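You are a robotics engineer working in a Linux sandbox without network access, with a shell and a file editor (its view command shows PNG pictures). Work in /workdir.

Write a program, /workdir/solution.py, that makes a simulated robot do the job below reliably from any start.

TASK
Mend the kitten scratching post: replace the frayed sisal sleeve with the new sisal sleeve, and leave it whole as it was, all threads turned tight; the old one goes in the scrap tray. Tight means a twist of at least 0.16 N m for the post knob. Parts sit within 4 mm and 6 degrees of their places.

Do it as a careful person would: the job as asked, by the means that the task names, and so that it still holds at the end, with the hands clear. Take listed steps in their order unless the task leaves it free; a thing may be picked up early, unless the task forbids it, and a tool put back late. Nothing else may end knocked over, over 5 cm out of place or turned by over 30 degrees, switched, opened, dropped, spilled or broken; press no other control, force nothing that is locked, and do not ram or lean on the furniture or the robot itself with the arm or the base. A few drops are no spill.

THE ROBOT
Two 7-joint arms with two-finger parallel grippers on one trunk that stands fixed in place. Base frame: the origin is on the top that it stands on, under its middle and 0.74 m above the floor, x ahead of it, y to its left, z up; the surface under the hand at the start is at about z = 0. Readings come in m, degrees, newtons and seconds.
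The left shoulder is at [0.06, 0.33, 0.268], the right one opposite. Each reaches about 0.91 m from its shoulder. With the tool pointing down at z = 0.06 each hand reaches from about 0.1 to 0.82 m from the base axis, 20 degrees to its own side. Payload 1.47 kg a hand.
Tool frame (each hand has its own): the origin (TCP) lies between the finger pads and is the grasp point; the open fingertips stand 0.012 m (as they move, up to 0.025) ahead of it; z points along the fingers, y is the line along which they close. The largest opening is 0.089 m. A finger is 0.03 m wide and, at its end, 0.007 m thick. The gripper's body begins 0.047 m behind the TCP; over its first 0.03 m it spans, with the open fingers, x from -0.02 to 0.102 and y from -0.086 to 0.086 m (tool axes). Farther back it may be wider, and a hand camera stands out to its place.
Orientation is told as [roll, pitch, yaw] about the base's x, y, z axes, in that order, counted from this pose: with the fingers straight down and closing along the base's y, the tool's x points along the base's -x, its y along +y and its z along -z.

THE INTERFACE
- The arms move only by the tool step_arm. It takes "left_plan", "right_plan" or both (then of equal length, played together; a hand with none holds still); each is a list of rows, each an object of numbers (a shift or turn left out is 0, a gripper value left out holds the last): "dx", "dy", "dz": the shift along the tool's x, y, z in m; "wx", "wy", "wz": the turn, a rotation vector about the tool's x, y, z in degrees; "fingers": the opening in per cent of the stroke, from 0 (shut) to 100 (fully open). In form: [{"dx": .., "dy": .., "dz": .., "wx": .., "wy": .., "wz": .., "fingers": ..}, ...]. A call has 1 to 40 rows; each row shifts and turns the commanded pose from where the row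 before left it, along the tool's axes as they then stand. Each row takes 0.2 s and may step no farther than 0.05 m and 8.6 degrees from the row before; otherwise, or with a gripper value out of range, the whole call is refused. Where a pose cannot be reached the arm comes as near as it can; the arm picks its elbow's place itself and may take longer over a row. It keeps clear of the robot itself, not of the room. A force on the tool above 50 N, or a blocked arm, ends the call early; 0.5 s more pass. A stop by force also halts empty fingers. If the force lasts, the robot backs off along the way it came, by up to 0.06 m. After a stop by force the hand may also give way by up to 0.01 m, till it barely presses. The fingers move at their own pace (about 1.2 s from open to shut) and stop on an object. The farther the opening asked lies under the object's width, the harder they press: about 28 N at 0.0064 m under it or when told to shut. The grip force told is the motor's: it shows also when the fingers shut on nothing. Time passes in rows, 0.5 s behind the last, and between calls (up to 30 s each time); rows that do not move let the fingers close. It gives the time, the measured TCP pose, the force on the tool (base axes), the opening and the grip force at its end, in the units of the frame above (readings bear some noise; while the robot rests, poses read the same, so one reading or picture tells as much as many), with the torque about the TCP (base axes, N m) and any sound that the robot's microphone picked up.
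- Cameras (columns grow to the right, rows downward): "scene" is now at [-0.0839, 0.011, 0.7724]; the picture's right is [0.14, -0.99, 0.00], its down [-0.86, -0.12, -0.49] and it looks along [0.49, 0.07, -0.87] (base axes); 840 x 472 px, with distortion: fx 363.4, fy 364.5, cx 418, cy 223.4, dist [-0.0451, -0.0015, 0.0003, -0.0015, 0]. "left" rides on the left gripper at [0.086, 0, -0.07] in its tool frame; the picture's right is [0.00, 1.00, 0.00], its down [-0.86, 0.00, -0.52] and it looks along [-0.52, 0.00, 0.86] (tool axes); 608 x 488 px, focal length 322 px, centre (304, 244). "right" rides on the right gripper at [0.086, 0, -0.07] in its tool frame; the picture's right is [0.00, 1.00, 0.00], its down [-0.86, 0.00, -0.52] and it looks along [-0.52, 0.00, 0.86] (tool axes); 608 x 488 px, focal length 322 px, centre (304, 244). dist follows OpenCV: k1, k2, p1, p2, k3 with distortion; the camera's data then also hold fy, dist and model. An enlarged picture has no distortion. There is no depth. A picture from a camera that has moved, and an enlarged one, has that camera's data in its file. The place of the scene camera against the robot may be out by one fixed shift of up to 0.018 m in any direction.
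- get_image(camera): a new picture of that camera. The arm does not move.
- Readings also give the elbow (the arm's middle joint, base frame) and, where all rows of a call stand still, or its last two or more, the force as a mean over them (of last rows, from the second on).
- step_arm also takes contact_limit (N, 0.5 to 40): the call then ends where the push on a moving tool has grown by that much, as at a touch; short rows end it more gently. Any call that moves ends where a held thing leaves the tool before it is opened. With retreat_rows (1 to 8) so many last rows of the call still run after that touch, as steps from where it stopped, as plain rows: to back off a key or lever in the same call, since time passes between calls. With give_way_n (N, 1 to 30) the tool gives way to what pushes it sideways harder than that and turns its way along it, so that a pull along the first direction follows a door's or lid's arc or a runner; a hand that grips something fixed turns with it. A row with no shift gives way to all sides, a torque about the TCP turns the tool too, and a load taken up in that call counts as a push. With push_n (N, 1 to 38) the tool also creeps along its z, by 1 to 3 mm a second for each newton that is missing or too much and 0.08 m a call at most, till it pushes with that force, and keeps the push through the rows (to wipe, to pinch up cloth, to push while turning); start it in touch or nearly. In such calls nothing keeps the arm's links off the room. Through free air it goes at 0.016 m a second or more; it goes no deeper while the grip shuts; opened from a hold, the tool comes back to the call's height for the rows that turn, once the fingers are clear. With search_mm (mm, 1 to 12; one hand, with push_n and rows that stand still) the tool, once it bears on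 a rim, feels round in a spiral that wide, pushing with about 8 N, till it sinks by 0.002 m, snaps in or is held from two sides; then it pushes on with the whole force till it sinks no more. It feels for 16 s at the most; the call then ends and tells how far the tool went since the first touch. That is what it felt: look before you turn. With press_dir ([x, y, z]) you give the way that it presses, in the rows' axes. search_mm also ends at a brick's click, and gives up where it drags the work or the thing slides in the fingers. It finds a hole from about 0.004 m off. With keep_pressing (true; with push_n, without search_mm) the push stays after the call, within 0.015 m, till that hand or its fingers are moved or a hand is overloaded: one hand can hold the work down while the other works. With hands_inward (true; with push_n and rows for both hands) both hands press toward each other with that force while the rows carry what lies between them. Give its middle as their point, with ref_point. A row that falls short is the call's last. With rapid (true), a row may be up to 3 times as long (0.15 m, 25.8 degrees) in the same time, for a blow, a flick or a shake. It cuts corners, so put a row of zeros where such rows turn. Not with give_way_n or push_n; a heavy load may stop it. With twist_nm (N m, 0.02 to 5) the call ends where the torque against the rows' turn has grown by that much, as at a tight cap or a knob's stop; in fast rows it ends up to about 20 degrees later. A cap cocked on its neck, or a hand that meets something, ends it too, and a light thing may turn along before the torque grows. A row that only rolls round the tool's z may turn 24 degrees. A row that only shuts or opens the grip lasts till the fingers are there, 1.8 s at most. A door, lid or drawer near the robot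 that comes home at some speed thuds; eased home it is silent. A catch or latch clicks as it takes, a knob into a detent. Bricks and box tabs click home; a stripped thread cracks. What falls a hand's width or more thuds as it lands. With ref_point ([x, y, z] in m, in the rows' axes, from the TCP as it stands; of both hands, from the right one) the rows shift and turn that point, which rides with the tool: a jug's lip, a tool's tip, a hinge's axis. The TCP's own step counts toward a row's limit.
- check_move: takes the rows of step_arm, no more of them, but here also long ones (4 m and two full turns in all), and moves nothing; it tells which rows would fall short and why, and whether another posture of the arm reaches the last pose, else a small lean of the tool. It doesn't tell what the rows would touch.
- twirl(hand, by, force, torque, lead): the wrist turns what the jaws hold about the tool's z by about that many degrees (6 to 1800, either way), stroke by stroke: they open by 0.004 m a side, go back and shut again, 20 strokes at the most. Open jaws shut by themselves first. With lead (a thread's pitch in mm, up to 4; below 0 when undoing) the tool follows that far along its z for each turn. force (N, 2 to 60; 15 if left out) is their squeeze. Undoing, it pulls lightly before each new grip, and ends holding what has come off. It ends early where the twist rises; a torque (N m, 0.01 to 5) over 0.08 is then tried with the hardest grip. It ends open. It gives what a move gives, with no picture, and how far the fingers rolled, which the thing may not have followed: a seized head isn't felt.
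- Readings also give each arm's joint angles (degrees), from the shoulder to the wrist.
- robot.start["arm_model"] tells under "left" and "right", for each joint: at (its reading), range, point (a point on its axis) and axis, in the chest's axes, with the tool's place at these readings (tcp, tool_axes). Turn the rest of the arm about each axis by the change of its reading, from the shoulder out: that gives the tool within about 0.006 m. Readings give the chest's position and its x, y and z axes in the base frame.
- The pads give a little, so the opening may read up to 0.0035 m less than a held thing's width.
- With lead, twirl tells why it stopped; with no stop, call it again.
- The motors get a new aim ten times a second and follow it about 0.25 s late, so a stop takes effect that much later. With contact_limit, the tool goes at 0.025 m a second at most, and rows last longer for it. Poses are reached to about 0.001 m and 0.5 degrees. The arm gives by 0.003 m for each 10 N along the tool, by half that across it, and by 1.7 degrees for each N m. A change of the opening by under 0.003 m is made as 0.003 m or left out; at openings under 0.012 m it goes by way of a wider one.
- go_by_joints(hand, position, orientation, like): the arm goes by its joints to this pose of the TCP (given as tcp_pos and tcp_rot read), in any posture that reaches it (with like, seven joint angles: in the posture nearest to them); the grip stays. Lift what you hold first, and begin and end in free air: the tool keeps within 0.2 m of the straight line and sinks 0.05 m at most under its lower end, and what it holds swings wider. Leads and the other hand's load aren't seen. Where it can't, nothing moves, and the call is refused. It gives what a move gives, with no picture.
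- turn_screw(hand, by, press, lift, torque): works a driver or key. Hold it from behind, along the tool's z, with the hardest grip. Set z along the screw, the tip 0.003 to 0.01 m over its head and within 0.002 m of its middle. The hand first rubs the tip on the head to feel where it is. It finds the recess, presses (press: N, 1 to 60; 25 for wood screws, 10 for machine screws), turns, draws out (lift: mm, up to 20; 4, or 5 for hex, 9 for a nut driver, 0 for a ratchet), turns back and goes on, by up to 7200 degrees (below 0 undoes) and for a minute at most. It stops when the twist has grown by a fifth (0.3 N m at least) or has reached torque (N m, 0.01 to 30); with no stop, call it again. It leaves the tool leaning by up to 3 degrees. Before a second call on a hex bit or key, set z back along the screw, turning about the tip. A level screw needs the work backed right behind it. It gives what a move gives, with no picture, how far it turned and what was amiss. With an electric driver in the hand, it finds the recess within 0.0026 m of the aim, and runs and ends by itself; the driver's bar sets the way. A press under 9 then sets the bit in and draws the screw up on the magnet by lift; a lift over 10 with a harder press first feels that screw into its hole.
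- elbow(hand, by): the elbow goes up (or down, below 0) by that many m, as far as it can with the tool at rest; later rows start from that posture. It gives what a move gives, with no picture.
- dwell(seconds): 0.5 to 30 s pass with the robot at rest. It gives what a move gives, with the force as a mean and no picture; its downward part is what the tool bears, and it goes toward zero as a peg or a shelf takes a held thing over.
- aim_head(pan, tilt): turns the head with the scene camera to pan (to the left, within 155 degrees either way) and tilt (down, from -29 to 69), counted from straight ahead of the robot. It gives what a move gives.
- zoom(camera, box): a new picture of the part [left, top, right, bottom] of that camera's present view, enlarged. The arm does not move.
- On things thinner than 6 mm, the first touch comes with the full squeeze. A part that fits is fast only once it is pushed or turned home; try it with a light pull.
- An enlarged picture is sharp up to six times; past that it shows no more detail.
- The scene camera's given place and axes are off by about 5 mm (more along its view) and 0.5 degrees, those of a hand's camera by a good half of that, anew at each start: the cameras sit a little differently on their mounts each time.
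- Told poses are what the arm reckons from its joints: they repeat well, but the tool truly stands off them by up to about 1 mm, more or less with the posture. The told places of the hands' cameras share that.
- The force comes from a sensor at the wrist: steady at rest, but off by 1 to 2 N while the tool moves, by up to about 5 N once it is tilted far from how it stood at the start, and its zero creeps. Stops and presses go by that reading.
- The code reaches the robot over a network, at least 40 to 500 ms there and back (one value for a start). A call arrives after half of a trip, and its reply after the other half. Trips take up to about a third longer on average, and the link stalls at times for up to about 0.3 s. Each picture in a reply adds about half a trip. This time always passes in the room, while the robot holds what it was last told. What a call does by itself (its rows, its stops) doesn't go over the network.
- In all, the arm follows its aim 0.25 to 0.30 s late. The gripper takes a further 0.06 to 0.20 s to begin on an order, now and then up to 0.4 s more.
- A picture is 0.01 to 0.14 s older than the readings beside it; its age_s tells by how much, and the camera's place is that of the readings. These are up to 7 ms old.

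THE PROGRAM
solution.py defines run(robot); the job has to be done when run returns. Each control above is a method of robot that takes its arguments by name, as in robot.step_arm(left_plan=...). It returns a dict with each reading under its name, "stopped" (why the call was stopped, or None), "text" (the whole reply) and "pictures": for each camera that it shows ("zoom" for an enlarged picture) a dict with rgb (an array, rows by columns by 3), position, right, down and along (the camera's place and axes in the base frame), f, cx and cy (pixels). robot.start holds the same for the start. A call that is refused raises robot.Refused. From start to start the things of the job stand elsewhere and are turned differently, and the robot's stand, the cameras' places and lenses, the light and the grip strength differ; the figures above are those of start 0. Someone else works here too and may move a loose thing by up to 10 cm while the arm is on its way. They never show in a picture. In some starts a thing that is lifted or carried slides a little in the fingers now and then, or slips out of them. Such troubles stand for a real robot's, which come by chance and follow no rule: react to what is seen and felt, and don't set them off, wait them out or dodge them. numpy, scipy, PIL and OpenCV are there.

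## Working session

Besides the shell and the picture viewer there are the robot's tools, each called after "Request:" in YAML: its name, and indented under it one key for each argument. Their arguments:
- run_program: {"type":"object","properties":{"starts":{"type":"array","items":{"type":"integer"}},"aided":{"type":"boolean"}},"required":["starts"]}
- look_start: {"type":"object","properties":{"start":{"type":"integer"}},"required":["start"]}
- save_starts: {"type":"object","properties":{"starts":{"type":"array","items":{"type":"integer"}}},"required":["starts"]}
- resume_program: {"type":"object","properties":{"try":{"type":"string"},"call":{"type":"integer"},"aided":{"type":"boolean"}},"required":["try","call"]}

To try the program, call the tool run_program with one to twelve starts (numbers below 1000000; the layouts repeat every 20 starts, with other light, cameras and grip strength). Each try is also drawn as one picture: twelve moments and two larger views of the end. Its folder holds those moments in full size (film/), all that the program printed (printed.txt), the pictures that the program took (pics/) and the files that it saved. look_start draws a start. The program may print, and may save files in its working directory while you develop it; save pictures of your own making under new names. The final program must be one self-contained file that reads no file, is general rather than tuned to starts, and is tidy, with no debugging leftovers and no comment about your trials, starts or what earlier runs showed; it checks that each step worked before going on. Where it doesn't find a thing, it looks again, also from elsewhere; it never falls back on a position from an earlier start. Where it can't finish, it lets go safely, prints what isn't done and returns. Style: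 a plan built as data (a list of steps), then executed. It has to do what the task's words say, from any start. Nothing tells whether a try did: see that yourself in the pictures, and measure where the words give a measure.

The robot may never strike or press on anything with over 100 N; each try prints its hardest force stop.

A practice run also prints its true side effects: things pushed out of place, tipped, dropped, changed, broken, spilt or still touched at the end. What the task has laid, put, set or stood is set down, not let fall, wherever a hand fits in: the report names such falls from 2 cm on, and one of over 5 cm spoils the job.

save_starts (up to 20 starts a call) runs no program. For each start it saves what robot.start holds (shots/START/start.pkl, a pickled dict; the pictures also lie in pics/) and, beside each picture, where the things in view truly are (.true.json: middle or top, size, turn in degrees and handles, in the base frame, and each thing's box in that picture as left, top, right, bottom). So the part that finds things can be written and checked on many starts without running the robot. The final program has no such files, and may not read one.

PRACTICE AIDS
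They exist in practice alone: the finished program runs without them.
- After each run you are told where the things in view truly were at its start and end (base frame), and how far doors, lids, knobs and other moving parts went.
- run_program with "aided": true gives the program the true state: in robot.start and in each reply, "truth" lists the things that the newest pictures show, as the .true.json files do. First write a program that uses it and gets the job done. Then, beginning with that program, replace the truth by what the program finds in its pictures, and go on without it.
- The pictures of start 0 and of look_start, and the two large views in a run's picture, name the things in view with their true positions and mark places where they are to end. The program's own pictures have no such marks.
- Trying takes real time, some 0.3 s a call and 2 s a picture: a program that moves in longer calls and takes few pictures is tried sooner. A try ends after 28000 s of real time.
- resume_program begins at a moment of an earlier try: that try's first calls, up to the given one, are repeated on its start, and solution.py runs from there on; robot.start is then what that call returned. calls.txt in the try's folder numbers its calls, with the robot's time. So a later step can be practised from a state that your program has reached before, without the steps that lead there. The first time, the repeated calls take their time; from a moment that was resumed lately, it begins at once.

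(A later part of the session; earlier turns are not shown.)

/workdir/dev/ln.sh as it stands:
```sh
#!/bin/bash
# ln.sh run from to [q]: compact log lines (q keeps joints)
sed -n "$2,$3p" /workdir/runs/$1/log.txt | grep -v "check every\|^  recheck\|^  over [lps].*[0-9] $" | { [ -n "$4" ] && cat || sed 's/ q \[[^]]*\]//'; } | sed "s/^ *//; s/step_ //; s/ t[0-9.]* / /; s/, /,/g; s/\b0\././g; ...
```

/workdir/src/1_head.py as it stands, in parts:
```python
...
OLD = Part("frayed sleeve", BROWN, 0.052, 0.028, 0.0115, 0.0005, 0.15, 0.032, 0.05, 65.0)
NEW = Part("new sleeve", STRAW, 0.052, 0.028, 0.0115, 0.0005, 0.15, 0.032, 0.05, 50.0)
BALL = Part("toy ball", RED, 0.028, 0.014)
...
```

```bash
cd /workdir; grep -v "pic\|^  File\|^    [a-z^]" runs/024_start105/log.txt | cut -c1-220 | head -24
```

```text
SEE [('frayed', [0.29, 0.069, 0.317], -88.0, 0), ('kitten', [0.29, 0.07, 0.133], -90.0, 0)]
   #2 dwell r t654.8 [0.2514, -0.6577, 0.4818] [0.1, 0.1, 120.2] F [0.5, 0.6, -0.2] w 0.0684 0.0 q [-16, -15, -34, 87, -9, 106, 8] 
SEE [('frayed', [0.29, 0.069, 0.317], -88.0, 0), ('kitten', [0.29, 0.07, 0.133], -90.0, 0)]
   #4 step_ l t656.9 [0.2999, 0.0291, 0.4034] [3.8, -44.4, 41.1] F [-6.5, 7.0, 5.6] w 0.0531 27.1 q [37, -7, 36, 102, -35, 105, -68] 
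      T frayed sisal sleeve [0.293, 0.035, 0.32] -98.0 8
      T kitten post foot [0.291, 0.06, 0.14] -90.0 4

      T kitten post foot [0.291, 0.06, 0.14] -89.0 4
SEE [('frayed', [0.293, 0.035, 0.32], -98.0, 8), ('kitten', [0.291, 0.06, 0.14], -89.0, 4)]
   #6 step_ l t659.2 [0.3183, -0.0216, 0.4008] [-2.2, -21.9, 33.1] F [-0.7, 3.4, -1.4] w 0.0435 1.6 q [36, -9, 27, 100, -18, 88, -84] stopped in row 4 (left hand): the held thing left the tool
      T frayed sisal sleeve [0.294, 0.016, 0.303] -108.0 38
      T kitten post foot [0.288, 0.065, 0.135] -88.0 1
stopped in row 4 (left hand): the held thing left the tool; the commanded pose is now the measured one
SEE [('frayed', [0.294, 0.016, 0.303], -108.0, 38), ('kitten', [0.288, 0.065, 0.135], -88.0, 1)]
CRASH Traceback (most recent call last):
           ~~~~~~~~~~~~^^
Refused: row 1 steps farther than a row can; nothing moved

The above exception was the direct cause of the following exception:

Traceback (most recent call last):
```

```bash
cd /workdir
c(){ sed -n "$2,$3p" runs/022_start$1/log.txt | grep "search\|confirm\|PINCH\|NOWAY\|TOUCH\|^[a-z]" | sed 's/^ *//; s/toy arm //; s/new sleeve //; s/\b0\././g; s/  */ /g; s/#[0-9]* step_ \(.\) t[0-9.]* \(\[[^]]*\]\).*TOUCH.*/T\2/; s/search/s/; s/confirm/C/; s/\([0-9][0-9][0-9]\)[0-9]/\1/g' | paste -s -d'|'; }; c 105 160 255; echo; c 105 440 1260; echo; c 106 103 150; echo; c 106 430 1200
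```

```text
s .18 [ .295 -.169 .037 ] 121 179.7|s .07 [ .288 -.096 .051] 120 139.0|s .1 [ .220 -.129 .050] 120 112.0|s .12 [ .302 -.199 .023 ] 121 179.7|s .22 [ .299 -.199 .023 ] 121 178.7|T[.431, -.015, .026]|#149 pic55 {'camera': 'right'} C brush ring|C brush ring .42 [ .430 -.015 .015 ] 0 -2.6

#291 pic104 {'camera': 'left'} C brush ring|C brush ring .46 [ .430 -.015 .015 ] 0 -5.3|T[.300, .077, .225]|T[.300, .077, .225]|NOPINCH toy arm|s .15 [ .386 -.119 .023 ] 121 89.6|s .2 [ .295 -.093 .037 ] 121 -179.0|s .14 [ .380 -.121 .065] 117 -97.3|s .18 [.492 .047 .064] 119 78.5|s .22 [ .282 -.177 .037 ] 121 -178.3|T[.280, -.135, .090]|s .15 [ .273 -.108 .037 ] 121 -173.4|s .13 [ .289 -.085 .037 ] 121 169.9|s .13 [ .211 -.125 .087] 115 105.0|s .13 [ .276 -.178 .037 ] 121 -172.8|s .25 [ .282 -.177 .037 ] 121 -176.9|NOPINCH toy arm|s .16 [ .304 -.088 .037 ] 121 -167.0|s .13 [ .278 -.084 .037 ] 121 169.1|s .09 [ .379 -.120 .065] 117 -94.0|s .1 [.505 .039 .072] 116 -116.7|s .3 [.464 .047 .045] 106 105.2|NOPINCH toy arm|NOPINCH toy arm|s .37 [.497 .054 .036] 110 104.1|NOPINCH toy arm|s .12 [ .295 -.094 .037 ] 121 -179.9|s .08 [ .294 -.101 .037 ] 121 171.9|s .11 [ .382 -.121 .065] 117 -95.7|s .13 [ .304 -.180 .037 ] 121 168.2|s .18 [ .308 -.176 .037 ] 121 -178.7|NOPINCH toy arm|s .14 [ .298 -.083 .051] 120 -162.6|s .17 [ .291 -.083 .037 ] 121 170.7|s .14 [ .303 -.093 .037 ] 121 -167.3|s .13 [ .532 -.053 .077] 115 153.8|s .11 [ .279 -.096 .037 ] 121 -179.3|NOPINCH toy arm|put the back: the fingers do not get round the toy arm|s .12 [ .282 -.068 .052] 120 -179.2|s .1 [ .306 -.066 .037 ] 121 -177.5|s .11 [ .380 -.122 .065] 117 -98.1|s .1 [ .307 -.093 .037 ] 121 -179.6|s .13 [ .387 -.233 .046] 120 102.9|s .17 [ .300 -.065 .037 ] 121 -179.6|s .16 [ .300 -.086 .052] 120 -163.5|s .14 [ .379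 -.121 .065] 117 -93.0|s .1 [.503 .036 .085] 114 -112.5|s .14 [ .531 -.047 .089] 114 153.7|PINCH toy arm|#521 pic213 {'camera': 'left'} C toy arm|C .11 [ .284 -.074 .037 ] 121 -173.6|s .12 [ .306 -.105 .037 ] 121 -179.2|s .09 [ .302 -.072 .051] 120 172.5|s .11 [ .382 -.121 .065] 117 -95.8|s .11 [ .273 -.197 .023 ] 121 -178.8|s .15 [ .275 -.180 .080] 120 -172.9|PINCH toy arm|#550 pic228 {'camera': 'left'} C toy arm|C .09 [ .281 -.197 .080] 120 -179.7|s .15 [ .386 -.118 .023 ] 121 87.3|s .13 [ .296 -.084 .052] 120 -165.0|s .11 [ .302 -.105 .037 ] 121 178.1|s .12 [.500 .039 .072] 116 -112.1|s .17 [.485 .053 .029] 16 100.7|NOPINCH toy arm|NOWAY toy arm|NOPINCH toy arm|s .15 [ .320 -.171 .053] 120 -173.8|s .1 [ .313 -.096 .037] 121 165.7|s .17 [ .378 -.120 .065] 117 -94.8|s .13 [.500 .040 .072] 116 -111.8|s .16 [ .314 -.177 .087] 115 157.4|s .15 [ .304 -.070 .051] 120 175.5|s .12 [ .303 -.070 .051] 120 175.4|s .16 [ .382 -.120 .065] 117 -95.8|s .12 [ .305 -.162 .037 ] 121 -179.5|s .16 [ .279 -.197 .023 ] 121 -180.0|NOPINCH toy arm|s .18 [ .277 -.110 .037 ] 121 -179.2|s .13 [ .273 -.093 .037 ] 121 -179.0|s .1 [ .284 -.184 .035] 11 178.8|s .14 [.489 .044 .064] 119 81.5|s .13 [ .313 -.1 .037 ] 121 -169.8|PINCH toy arm|#664 pic285 {'camera': 'left'} C toy arm|C .11 [ .291 -.089 .037 ] 121 -167.8|put the back: the fingers do not get round the toy arm|s .1 [ .296 -.182 .051] 120 169.9|s .1 [ .305 -.067 .037 ] 121 -178.0|s .1 [ .207 -.126 .087] 115 106.4|s .1 [ .291 -.095 .037 ] 121 179.5|s .13 [ .276 -.194 .056] 118 -166.2|PINCH toy arm|#697 pic300 {'camera': 'left'} C toy arm|C .08 [ .283 -.203 .056] 118 177.4

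lay the aside: the part has left the fingers|s .3 [ .430 -.004 .028] 121 -143.4|s .34 [ .430 -.003 .028] 121 -143.2|T[.431, .135, .027]

s .15 [ .43 -.004 .028] 121 -145.0|s .37 [ .432 -.005 .026] 111 -142.9|NOPINCH toy arm|s .16 [ .304 -.170 .051] 120 178.7|s .16 [ .283 -.083 .037 ] 121 176.4|s .13 [ .286 -.079 .037 ] 121 177.4|s .11 [ .303 -.172 .037 ] 121 176.1|s .19 [ .305 -.173 .037 ] 121 178.8|NOPINCH toy arm|s .14 [ .295 -.083 .051] 120 -164.7|s .14 [ .287 -.079 .037 ] 121 177.9|s .16 [ .286 -.080 .037 ] 121 178.0|s .11 [ .305 -.201 .023 ] 121 -179.3|s .22 [ .277 -.156 .037 ] 121 -172.6|NOPINCH toy arm|NOPINCH toy arm|s .13 [ .273 -.059 .033 ] 121 179.2|s .13 [ .280 -.068 .051] 120 -176.4|s .12 [ .288 -.071 .037 ] 121 170.4|s .14 [ .300 -.200 .023 ] 121 178.7|s .16 [ .298 -.201 .023 ] 121 179.3|NOPINCH toy arm|s .15 [ .294 -.099 .037 ] 121 -174.4|s .16 [.477 .118 .007] 0 -98.9|s .13 [ .302 -.076 .021] 0 -176.2|s .1 [ .303 -.042 .052] 120 -154.0|s .16 [.467 .115 .023 ] 121 -98.6|NOPINCH toy arm|s .14 [ .195 -.006 .033] 121 102.4|s .13 [ .305 -.043 .055] 120 -153.5|s .14 [ .304 -.042 .055] 120 -155.1|s .11 [ .298 -.077 .037 ] 121 167.4|s .16 [.478 .112 .040] 120 -109.7|PINCH toy arm|#429 pic170 {'camera': 'left'} C toy arm|C .18 [.471 .112 .040] 120 -102.5|T[.467, .042, .040]|put the back: the fingers do not get round the toy arm|s .26 [.413 .011 .013] 5 -139.1|s .23 [4.237e-01 4.000e-04 2.880e-02] 121 -140.0|s .15 [.41 .010 .014] 5 -136.2|s .14 [ .275 -.079 .037 ] 121 177.6|s .18 [.413 .011 .013] 4 -139.3|#467 pic185 {'camera': 'right'} C toy arm|C .33 [.416 .008 .004] 10 -138.7|T[.418, .009, .030]|#475 pic186 {'camera': 'left'} C toy arm|C .32 [.414 .008 .004] 10 -138.0|T[.417, .011, .047]|#483 pic187 {'camera': 'right'} C toy arm|C .32 [.416 .009 .004] 10 -138.2|T[.418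, .01, .031]|PINCH toy arm|#489 pic188 {'camera': 'right'} C toy arm|C .28 [.416 .008 .004] 10 -138.1|T[.465, .054, .051]|#499 pic189 {'camera': 'left'} C toy arm|C .34 [.414 .008 .004] 10 -137.2|T[.417, .011, .047]|#507 pic190 {'camera': 'right'} C toy arm|C .35 [.414 .009 .004] 10 -137.5|T[.415, .010, .051]|#515 pic191 {'camera': 'left'} C toy arm|C .32 [.414 .008 .004] 10 -137.3|T[.418, .012, .033]|put the back: the fingers do not get round the toy arm|s .21 [.426 .002 .044] 120 -137.4|s .34 [.492 .113 .038] 120 -103.6|T[.506, .107, .072]|s .27 [.478 .125 .007] 0 -101.9|s .19 [.404 .021 .029] 121 -134.4|s .15 [ .380 -.098 .037 ] 121 87.0|s .12 [ .37 -.087 .077] 117 -102.3|s .2 [ .371 -.087 .077] 117 -99.2|#571 pic211 {'camera': 'right'} C toy arm|C .19 [.495 .127 .007] 0 -115.2|NOWAY toy arm|PINCH toy arm|#576 pic212 {'camera': 'right'} C toy arm|C .21 [.500 .119 .007] 0 -121.2|T[.466, .061, .043]|PINCH toy arm|#584 pic213 {'camera': 'right'} C toy arm|C .21 [.484 .129 .007] 0 -109.9|put the back: the part has left the fingers|s .28 [.411 .009 .014] 5 -140.2|s .33 [ .421 -.004 .029] 121 -140.7|PINCH toy arm|#610 pic221 {'camera': 'left'} C toy arm|C .38 [ .426 -.001 .037] 113 -139.7|T[.497, -.126, .038]|#622 pic224 {'camera': 'left'} C toy arm|C .24 [ .465 -.195 .037] 126 -116.5|s .32 [ .459 -.192 .007] 0 -116.0|NOWAY toy arm|PINCH toy arm|#640 pic227 {'camera': 'right'} C toy arm|C .1 [ .461 -.188 .007] 0 -117.7|s .27 [ .471 -.199 .023 ] 121 -116.3|s .14 [ .488 -.063 .023 ] 121 -104.2|s .28 [ .474 -.200 .023 ] 121 -114.2|s .38 [ .474 -.200 .023 ] 121 -114.0|PINCH toy arm|#666 pic239 {'camera': 'left'} C toy arm|C .2 [ .473 -.198 .023 ] 121 -115.6|T[.531, -.152, .030]|#678 pic242 {'camera': 'left'} C toy arm|C .23 [ .541 -.226 .022] 121 -89.6|s .66 [ .566 -.226 .007]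 0 -96.0|#694 pic245 {'camera': 'right'} C toy arm|C .59 [ .566 -.226 .007] 0 -96.0|T[.289, .07, .253]|T[.29, .070, .253]|#718 pic254 {'camera': 'right'} C toy arm|C .48 [.289 .070 .235] 0 90.2|#721 pic255 {'camera': 'right'} C post knob|C post knob .33 [ .424 -.165 .014 ] 0 -174.2
```

View /workdir/runs/022_start106/film.png

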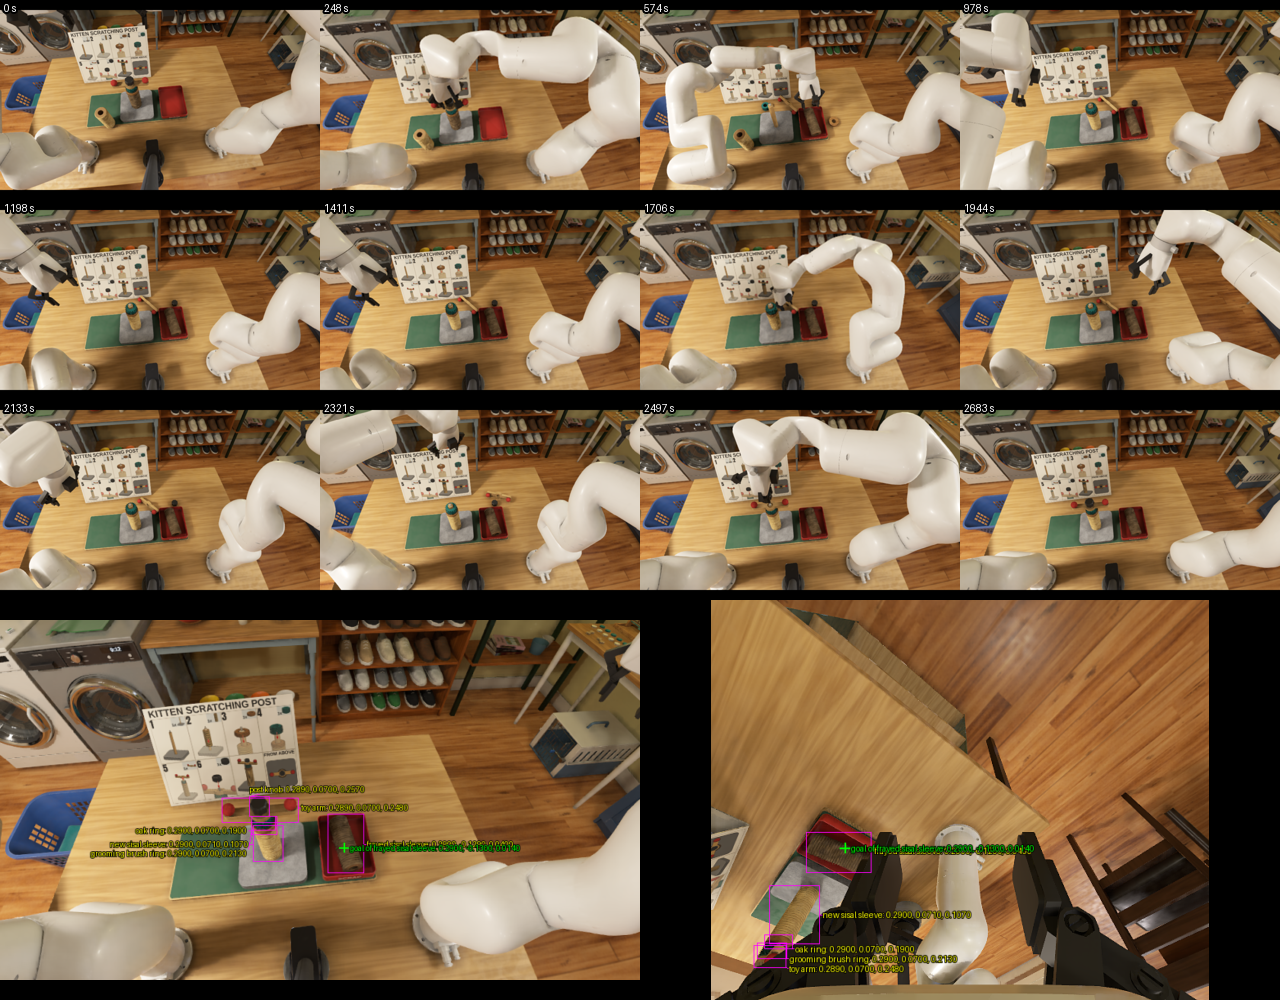

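```bash
cd /workdir
cat > dev/c.sh <<'E'
#!/bin/bash
# c.sh run from to : one-line story (s search, C confirm, T touch)
sed -n "$2,$3p" /workdir/runs/$1/log.txt | grep -v " pic[0-9]" | grep "search\|confirm\|PINCH\|RAKE\|NOWAY\|TOUCH\|^[a-z]\|LAY\|GOT\|LOST" | sed 's/^ *//; s/toy arm //; s/new sleeve //; s/post knob //; s/oak ring //; s/brush ring //; s/frayed sleeve //; s/the //g; s/\b0\././g; s/  */ /g; s/#[0-9]* step_ \(.\) t[0-9.]* \(\[[^]]*\]\).*TOUCH.*/T\2/; s/search/s/; s/confirm/C/; s/\([0-9][0-9][0-9]\)[0-9]/\1/g; s/\[ /[/; s/ \]/]/; s/, / /g; s/\([0-9]\)\.[0-9]$/\1/' | paste -s -d'|'
E
bash dev/ln.sh 022_start102 212 222 | grep -v pic | cut -c1-100;  bash dev/c.sh 022_start102 223 600; bash dev/ln.sh 022_start102 408 417 | grep -v pic| cut -c1-100; echo; bash dev/ln.sh 022_start106 218 247 | grep -v pic | cut -c1-100; grep -A1 "in_hand" runs/022_start106/log.txt | grep recheck | cut -c10-45 | head -12 | paste -s -d'|'; echo; bash dev/ln.sh 022_start109 205 221 q | grep -v pic | cut -c1-130
```

```text
#154 l [.2677,.2156,.2348] [-.3,-50.1,-147.4] F [.8,-.1,-.3] w .08 .1 
#155 l [.2678,.2159,.1355] [-.3,-50.1,-147.5] F [.7,.0,.0] w .08 .1 
#157 l [.2679,.216,.1357] [-.2,-50.0,-147.6] F [.6,.1,.1] w .0524 25.9 
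#159 l [.2679,.216,.1867] [-.2,-50.0,-147.6] F [.9,-.1,-1.9] w .0524 25.6 
#162 l [.2683,.2104,.3334] [.5,-49.9,-148.1] F [.8,-.4,.0] w .0428 .1 held thing left tool heard: th
put on: part has left fingers|s .25 [.094 .214 .026] 90 141|s .24 [.093 .215 .026] 90 141|s .2 [.237 -.323 .031] 94 -.3|s .16 [.490 -.321 .026] 90 -3|s .18 [.092 .216 .026] 90 144|C .23 [.106 .228 .026] 90 139|NOWAY new sleeve|s .21 [.428 .397 .026] 90 1|s .13 [.358 .363 .026] 90 .8|s .19 [.238 -.321 .031] 94 -.7|s .13 [.491 -.321 .026] 90 176|s .19 [.131 -.034 .026] 90 177|C -.02 [.423 .392 .026] 90 31|s .28 [.428 .193 .057] 113 -3|s .13 [.324 .317 .026] 90 91|s .14 [.489 -.319 .026] 90 -2|s .18 [.259 -.271 .026] 90 88|s .16 [.095 .212 .026] 90 142|C .22 [.429 .188 .057] 113 -12|put on: fingers do not hold new sleeve|s .21 [.235 .363 .026] 90 4|s .18 [.522 .396 .026] 90 .5|s .19 [.237 -.321 .031] 86 179|s .14 [.490 -.321 .026] 90 -3|s .16 [.148 -.020 .026] 90 166|C .15 [.251 .372 .026] 90 -4|s .15 [.507 .400 .042] 102 173|s .17 [.316 .315 .026] 90 89|s .21 [.233 -.322 .031] 86 -179|s .17 [.596 .394 .026] 90 90|s .15 [.416 -.049 .026] 90 -.6|C .32 [.232 -.384 .026] 90 .1|C .04 [.213 -.376 .026] 90 26|s .33 [.233 -.325 .031] 94 -.4|C .22 [.233 -.343 .031] 94 -.9|C .19 [.232 -.325 .031] 94 -1|C .23 [.233 -.343 .031] 94 -1|C .23 [.233 -.335 .031] 94 -.8|put on: fingers do not hold new sleeve
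confirm new sleeve .22 [.429 .1884 .0579] 113 -12.1
#260 l [.4385,.2334,.1764] [.1,17.3,78.1] F [.2,.2,-.7] w .08 .2 
#261 l [.4388,.2334,.0766] [.1,17.3,78.1] F [.5,.0,-.6] w .08 .1 
#263 l [.4384,.2336,.0763] [.1,17.3,78.2] F [.2,-.1,-.8] w .0428 .0 
put new sleeve on: fingers do not hold new sleeve

confirm new sleeve .23 [.2047 .2166 .085 ] 0 .1
#152 l [.205,.2166,.2352] [-.3,-49.9,-179.5] F [.4,.3,-.1] w .08 .0 
#153 l [.2039,.2167,.1353] [-.3,-50.0,-179.5] F [.4,.4,-.2] w .08 .1 
#155 l [.2041,.2166,.1355] [-.2,-49.9,-179.6] F [.6,.6,.2] w .0543 27.7 
#157 l [.2032,.2169,.187] [-.2,-49.9,-179.6] F [.3,.3,-2.1] w .0543 28.0 
#160 l [.2877,.0699,.4131] [.2,-50.5,-144.7] F [.2,.4,-1.9] w .0543 27.7 
#164 l [.2878,.07,.413] [.2,-50.5,-144.7] F [.4,.2,-1.8] w .0543 28.0 
#165 l [.288,.0694,.3709] [.1,-50.4,-144.2] F [.6,.6,-1.8] w .0543 27.7 
#166 l [.288,.0694,.3708] [.1,-50.4,-144.1] F [.5,.4,-1.7] w .0543 28.2 
#167 l [.2885,.0704,.3478] [.4,-49.8,-144.3] F [.9,.9,-1.6] w .0543 28.1 
#168 l [.2898,.0702,.202] [-.5,-49.7,-143.7] F [.2,1.3,1.0] w .0524 25.6 TOUCH
#169 l [.2901,.0703,.2019] [-.5,-50.1,-143.7] F [-.1,.7,.4] w .0524 25.7 TOUCH
#170 l [.2901,.0706,.2019] [-.4,-50.1,-143.9] F [.3,.6,.0] w .0524 25.5 TOUCH
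put new sleeve on: new sleeve sticks on rod
 0.84 0.87 0.8 0.0 -0.5 | -0.0 0.1 0| 0.81 0.84 0.1 -0.0 0.0 | -0.0 0.0 0| 0.44 0.50 -1.4 -0.0 0.8 | 0.0 0.6 0| 0.57 0.59 -1.2 0.0 1.4 | 0.0 1.5 0.| 0.64 0.74 0.5 -0.0 -0.3 | -0.0 -0.1| 0.54 0.58 -0.1 -0.0 -0.4 | 0.0 -0.8| 0.76 0.89 -0.4 -0.0 -0.4 | 0.0 0.3 | 0.72 0.77 -0.7 0.0 0.1 | -0.0 -0.6 | 0.43 0.50 0.9 -0.0 2.3 | -0.0 0.5 0| 0.86 0.91 -0.5 0.0 -0.3 | 0.0 0.6 -| 0.78 0.79 -0.2 0.0 0.0 | -0.0 0.3 0| 0.74 0.78 -0.5 -0.0 -0.0 | -0.0 0.5

#150 r [.6345,-.0215,.1975] [.0,-49.9,76.8] F [.0,.2,-.5] w .0795 .1 q [4,25,17,103,60,40,77] 
#152 r [.6347,-.0155,.235] [-.3,-50.0,115.7] F [-.2,.0,-.2] w .0795 .1 q [3,47,17,61,37,85,73] 
confirm new sleeve .35 [ .6362 -.0211 .085 ] 0 11.6
#154 r [.6354,-.0209,.2347] [-.3,-49.9,119.7] F [.2,.3,-.6] w .0795 .0 q [4,51,17,53,35,90,73] 
#155 r [.6358,-.0219,.1351] [-.2,-49.9,119.6] F [.1,-.2,-.4] w .0795 .1 q [4,55,16,61,35,82,65] 
#157 r [.6359,-.0219,.1354] [-.2,-49.9,119.6] F [.5,-.1,.0] w .0548 28.1 q [4,55,16,61,35,82,65] 
#159 r [.6359,-.0212,.1864] [-.2,-49.9,119.6] F [.1,.1,-2.2] w .0548 27.6 q [4,52,16,58,35,86,68] 
put new sleeve on: right arm has no clear way
```

```bash
cd /workdir && wc src/*.py && cat src/1_head.py
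```

```text
  246  1231  9030 src/1_head.py
  248  1554 13496 src/2_arm.py
  360  2291 19249 src/3_vision.py
  309  2238 18222 src/4_bench.py
  620  3159 29086 src/5_job.py
 1783 10473 89083 total
"""Mend the kitten scratching post: swap its frayed sisal sleeve for the new one.

The post is a loose foot with a rod. On the rod sit, from below, the sleeve, an oak ring, a brush ring
and a toy arm; a knob on a threaded stud holds them. PLAN, at the end of this file, lists the steps.

Lengths are in metres and angles in degrees. A tool pose is [x, y, z, yaw, lean]: at lean 0 the fingers
point down, and above 0 they point toward the heading yaw, with the hand's camera beneath them.
"""
from contextlib import suppress
from dataclasses import dataclass
from functools import partial
from itertools import cycle

import cv2
import numpy as np
from scipy.optimize import least_squares
from scipy.spatial.transform import Rotation

# --------------------------------------------------------------------------------------------- things

ROD_RADIUS, ROD_TOP, STUD_TOP = 0.011, 0.242, 0.257
THREAD_PITCH_MM, THREAD_LENGTH = 1.25, 0.007
TIGHT_NM, LOOSEN_NM = 0.25, 0.6
STROKE = 0.089
TOUCH_N, SEAT_N, GIVE_WAY_N = 4.5, 9.0, 2.0

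# Colours, as the ranges of log brightness, log(red / green) and log(blue / green).
RED = ((0, 9), (0.52, 9), (-9, 9))
TEAL = ((0, 9), (-9, -0.25), (-0.27, 9))
GREEN_OR_GREY = ((0, 9), (-0.5, 0.15), (-9, 9))
GREY = ((4.1, 9), (-0.12, 0.2), (-0.26, 9))
WHITE = ((4.5, 9), (-0.12, 0.25), (-0.34, 9))
BLACK = ((0, 4.75), (-0.12, 0.24), (-0.42, 9))
BROWN = ((0, 5.2), (0.1, 0.5), (-0.49, -0.22))
WOOD = ((0, 9), (0.11, 0.55), (-9, -0.14))
STRAW = ((4.1, 9), (0.08, 0.42), (-9, -0.37))


@dataclass(frozen=True)
class Slab:
    """A thing with a rectangular ground plan. Its place is the middle of its top."""
    name: str
    colour: tuple
    half: tuple         # half its length and width
    corner: float       # radius of its corners
    top: float


@dataclass(frozen=True)
class Part:
    """A part of the post. Its place is the middle of its round body."""
    name: str
    colour: tuple
    width: float        # between the jaws
    radius: float       # of its rims
    bore: float = 0.0   # radius of its hole
    bevel: float = 0.0  # how far the rims lie back from its ends
    height: float = 0.0
    seat: float = 0.0   # z of its underside on the post
    grip: float = 0.0   # distance of the grasp point from its middle
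    lean: float = 0.0   # of the hand that holds it upright


BOARD = Slab("board", GREEN_OR_GREY, (0.272, 0.097), 0.018, 0.01)
FOOT = Slab("post's foot", GREY, (0.0903, 0.0903), 0.02, 0.032)
TRAY = Slab("scrap tray", RED, (0.092, 0.069), 0.012, 0.042)
LEAFLET = Slab("leaflet", WHITE, (0.211, 0.0965), 0.0, 0.265)
TRAY_FLOOR = 0.014
LEAFLET_RIDGE = 0.056   # how far behind its middle the leaflet's top edge stands
LEAFLET_HEM = 0.005     # z of its bottom edge

KNOB = Part("post knob", BLACK, 0.036, 0.0184, 0.0, 0.0033, 0.028, 0.243, 0.015)
TOY = Part("toy arm", RED, 0.046, 0.0234, 0.012, 0.0005, 0.015, 0.228, 0.018)
BRUSH = Part("brush ring", TEAL, 0.051, 0.0222, 0.0116, 0.0008, 0.03, 0.198, 0.012)
OAK = Part("oak ring", WOOD, 0.055, 0.0294, 0.0116, 0.0018, 0.016, 0.182, 0.0205)
OLD = Part("frayed sleeve", BROWN, 0.052, 0.028, 0.0115, 0.0005, 0.15, 0.032, 0.05, 65.0)
NEW = Part("new sleeve", STRAW, 0.052, 0.028, 0.0115, 0.0005, 0.15, 0.032, 0.05, 50.0)
BALL = Part("toy ball", RED, 0.028, 0.014)
TOY_BALLS = np.array([[0.0662, 0, 0.0185], [-0.0662, 0, 0.0185]])
TOY_LENGTH, TOY_BAR_WIDTH = 0.16, 0.022
TOY_ON_SIDE = 121.0     # its tilt when it lies on both balls and the rim of its hub


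class Trouble(Exception):
    """Something did not go as it should."""


class Slipped(Trouble):
    """The held part has left the fingers."""


class NoWay(Trouble):
    """There is no clear route to a pose."""


# ------------------------------------------------------------------------------------------- geometry

def wrap(angle, period=360.0):
    """The angle brought to within half a period of zero."""
    return (angle + period / 2) % period - period / 2


def heading(yaw):
    yaw = np.radians(yaw)
    return np.stack([np.cos(yaw), np.sin(yaw)], -1)


def bearing(vector):
    return np.degrees(np.arctan2(vector[..., 1], vector[..., 0]))


def norm(vectors):
    return np.linalg.norm(vectors, axis=-1)


def unit(vectors):
    return vectors / np.maximum(norm(vectors), 1e-12)[..., None]


def grid(*values):
    """Rows with every combination of the values."""
    return np.stack(np.meshgrid(*values, indexing="ij"), -1).reshape(-1, len(values))


def pose(xy, z, yaw, lean=0.0):
    return np.array([xy[0], xy[1], z, yaw, lean], float)


def at_height(tool_pose, z):
    return pose(tool_pose, z, *tool_pose[3:])


def raised(tool_pose, by):
    return at_height(tool_pose, tool_pose[2] + by)


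def tool_axes(yaw, lean):
    """The tool's axes, as columns in the base frame."""
    yaw, lean = np.broadcast_arrays(np.radians(yaw), np.radians(lean))
    cy, sy, cl, sl = np.cos(yaw), np.sin(yaw), np.cos(lean), np.sin(lean)
    columns = [[-cl * cy, -cl * sy, -sl], [-sy, cy, 0 * cy], [sl * cy, sl * sy, -cl]]
    return np.stack([np.stack(column, -1) for column in columns], -1)


@dataclass(frozen=True, eq=False)
class Place:
    """A point with axes (as columns), or an array of such."""
    centre: np.ndarray
    axes: np.ndarray

    @classmethod
    def at(cls, xy, z, yaw=0.0, roll=0.0):
        """Rolled about its own x, which points along the heading yaw."""
        x, y, z, yaw, roll = np.broadcast_arrays(*np.asarray(xy, float).T, z, yaw, roll)
        turn = Rotation.from_euler("xz", np.stack([roll, yaw], -1), degrees=True)
        return cls(np.stack([x, y, z], -1), turn.as_matrix())

    @property
    def xy(self):
        return self.centre[..., :2]

    @property
    def z(self):
        return self.centre[..., 2]

    @property
    def axis(self):
        return self.axes[..., 2]

    @property
    def yaw(self):
        return bearing(self.axes[..., 0])

    @property
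    def tilt(self):
        return np.degrees(np.arccos(np.clip(self.axis[..., 2], -1, 1)))

    def __getitem__(self, index):
        return Place(self.centre[index], self.axes[index])

    def __matmul__(self, other):
        return Place(self.centre + (self.axes @ other.centre[..., None])[..., 0], self.axes @ other.axes)

    def inverse(self):
        return Place(-self.axes.T @ self.centre, self.axes.T)

    def points(self, local):
        return self.centre[..., None, :] + local @ np.swapaxes(self.axes, -1, -2)

    def balls(self, local):
        """Balls [x, y, z, radius] given in these axes."""
        return np.column_stack([self.points(local[:, :3]), local[:, 3]])


def half_height(part, axis):
    """How far the part's round body reaches under its middle, with its axis pointing this way."""
    return abs(axis[..., 2]) * part.height / 2 + norm(axis[..., :2]) * part.width / 2


def part_balls(part):
    """Balls [x, y, z, radius] that cover the part, in its own axes."""
    if part is TOY:
        ends = np.vstack([TOY_BALLS, TOY_BALLS * [1, 0, 0], TOY_BALLS * [0.6, 0, 0]])
        return np.vstack([np.insert(ends, 3, BALL.radius + 0.001, 1), [0, 0, 0, part.radius]])
    spread = max(part.height / 2 - 0.023, 0)
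    return grid([0], [0], np.linspace(-spread, spread, 1 + int(spread / 0.015)), [part.width / 2 + 0.004])


def corners(slab, place):
    return place.points(np.array([[1, 1, 0], [-1, 1, 0], [-1, -1, 0], [1, -1, 0]]) * [*slab.half, 0])


def block(xy, top, half=(0.0, 0.0), yaw=0.0, radius=0.0):
    """An upright obstacle on the table: a rectangle grown by a radius."""
    return [xy[0], xy[1], *heading(yaw), *half, radius, top]


def blocks_of(thing, place):
    """Blocks that cover the thing."""
    if isinstance(thing, Part):
        return [block((x, y), z + radius, radius=radius) for x, y, z, radius in place.balls(part_balls(thing))]
    if thing is TRAY:
        ends = corners(TRAY, place)
        return [block((a + b) / 2, TRAY.top, (norm(a - b) / 2, 0), bearing(a - b), 0.003)
                for a, b in zip(ends, np.roll(ends, 1, 0))]
    if thing is LEAFLET:
        return [block(place.xy + 0.075 * step * heading(place.yaw + 90), LEAFLET.top * (step + 0.1),
                      np.subtract(LEAFLET.half, (0, 0.075 * step)), place.yaw) for step in np.arange(10) / 10]
    return [block(place.xy, thing.top, thing.half, place.yaw)]


def outside(points, blocks):
    """How far each point lies outside the ground plan of each block (below 0: inside)."""
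    x, y, cos, sin, half_u, half_v, radius, _ = np.asarray(blocks).T
    dx, dy = points[..., 0, None] - x, points[..., 1, None] - y
    u, v = abs(dx * cos + dy * sin) - half_u, abs(dy * cos - dx * sin) - half_v
    return np.hypot(np.maximum(u, 0), np.maximum(v, 0)) + np.minimum(np.maximum(u, v), 0) - radius


def clearance(points, blocks):
    """The distance of each point from the nearest block."""
    aside, above = outside(points, blocks), points[..., 2, None] - np.asarray(blocks)[:, 7]
    gap = np.hypot(np.maximum(aside, 0), np.maximum(above, 0)) + np.minimum(np.maximum(aside, above), 0)
    return gap.min(-1)
```

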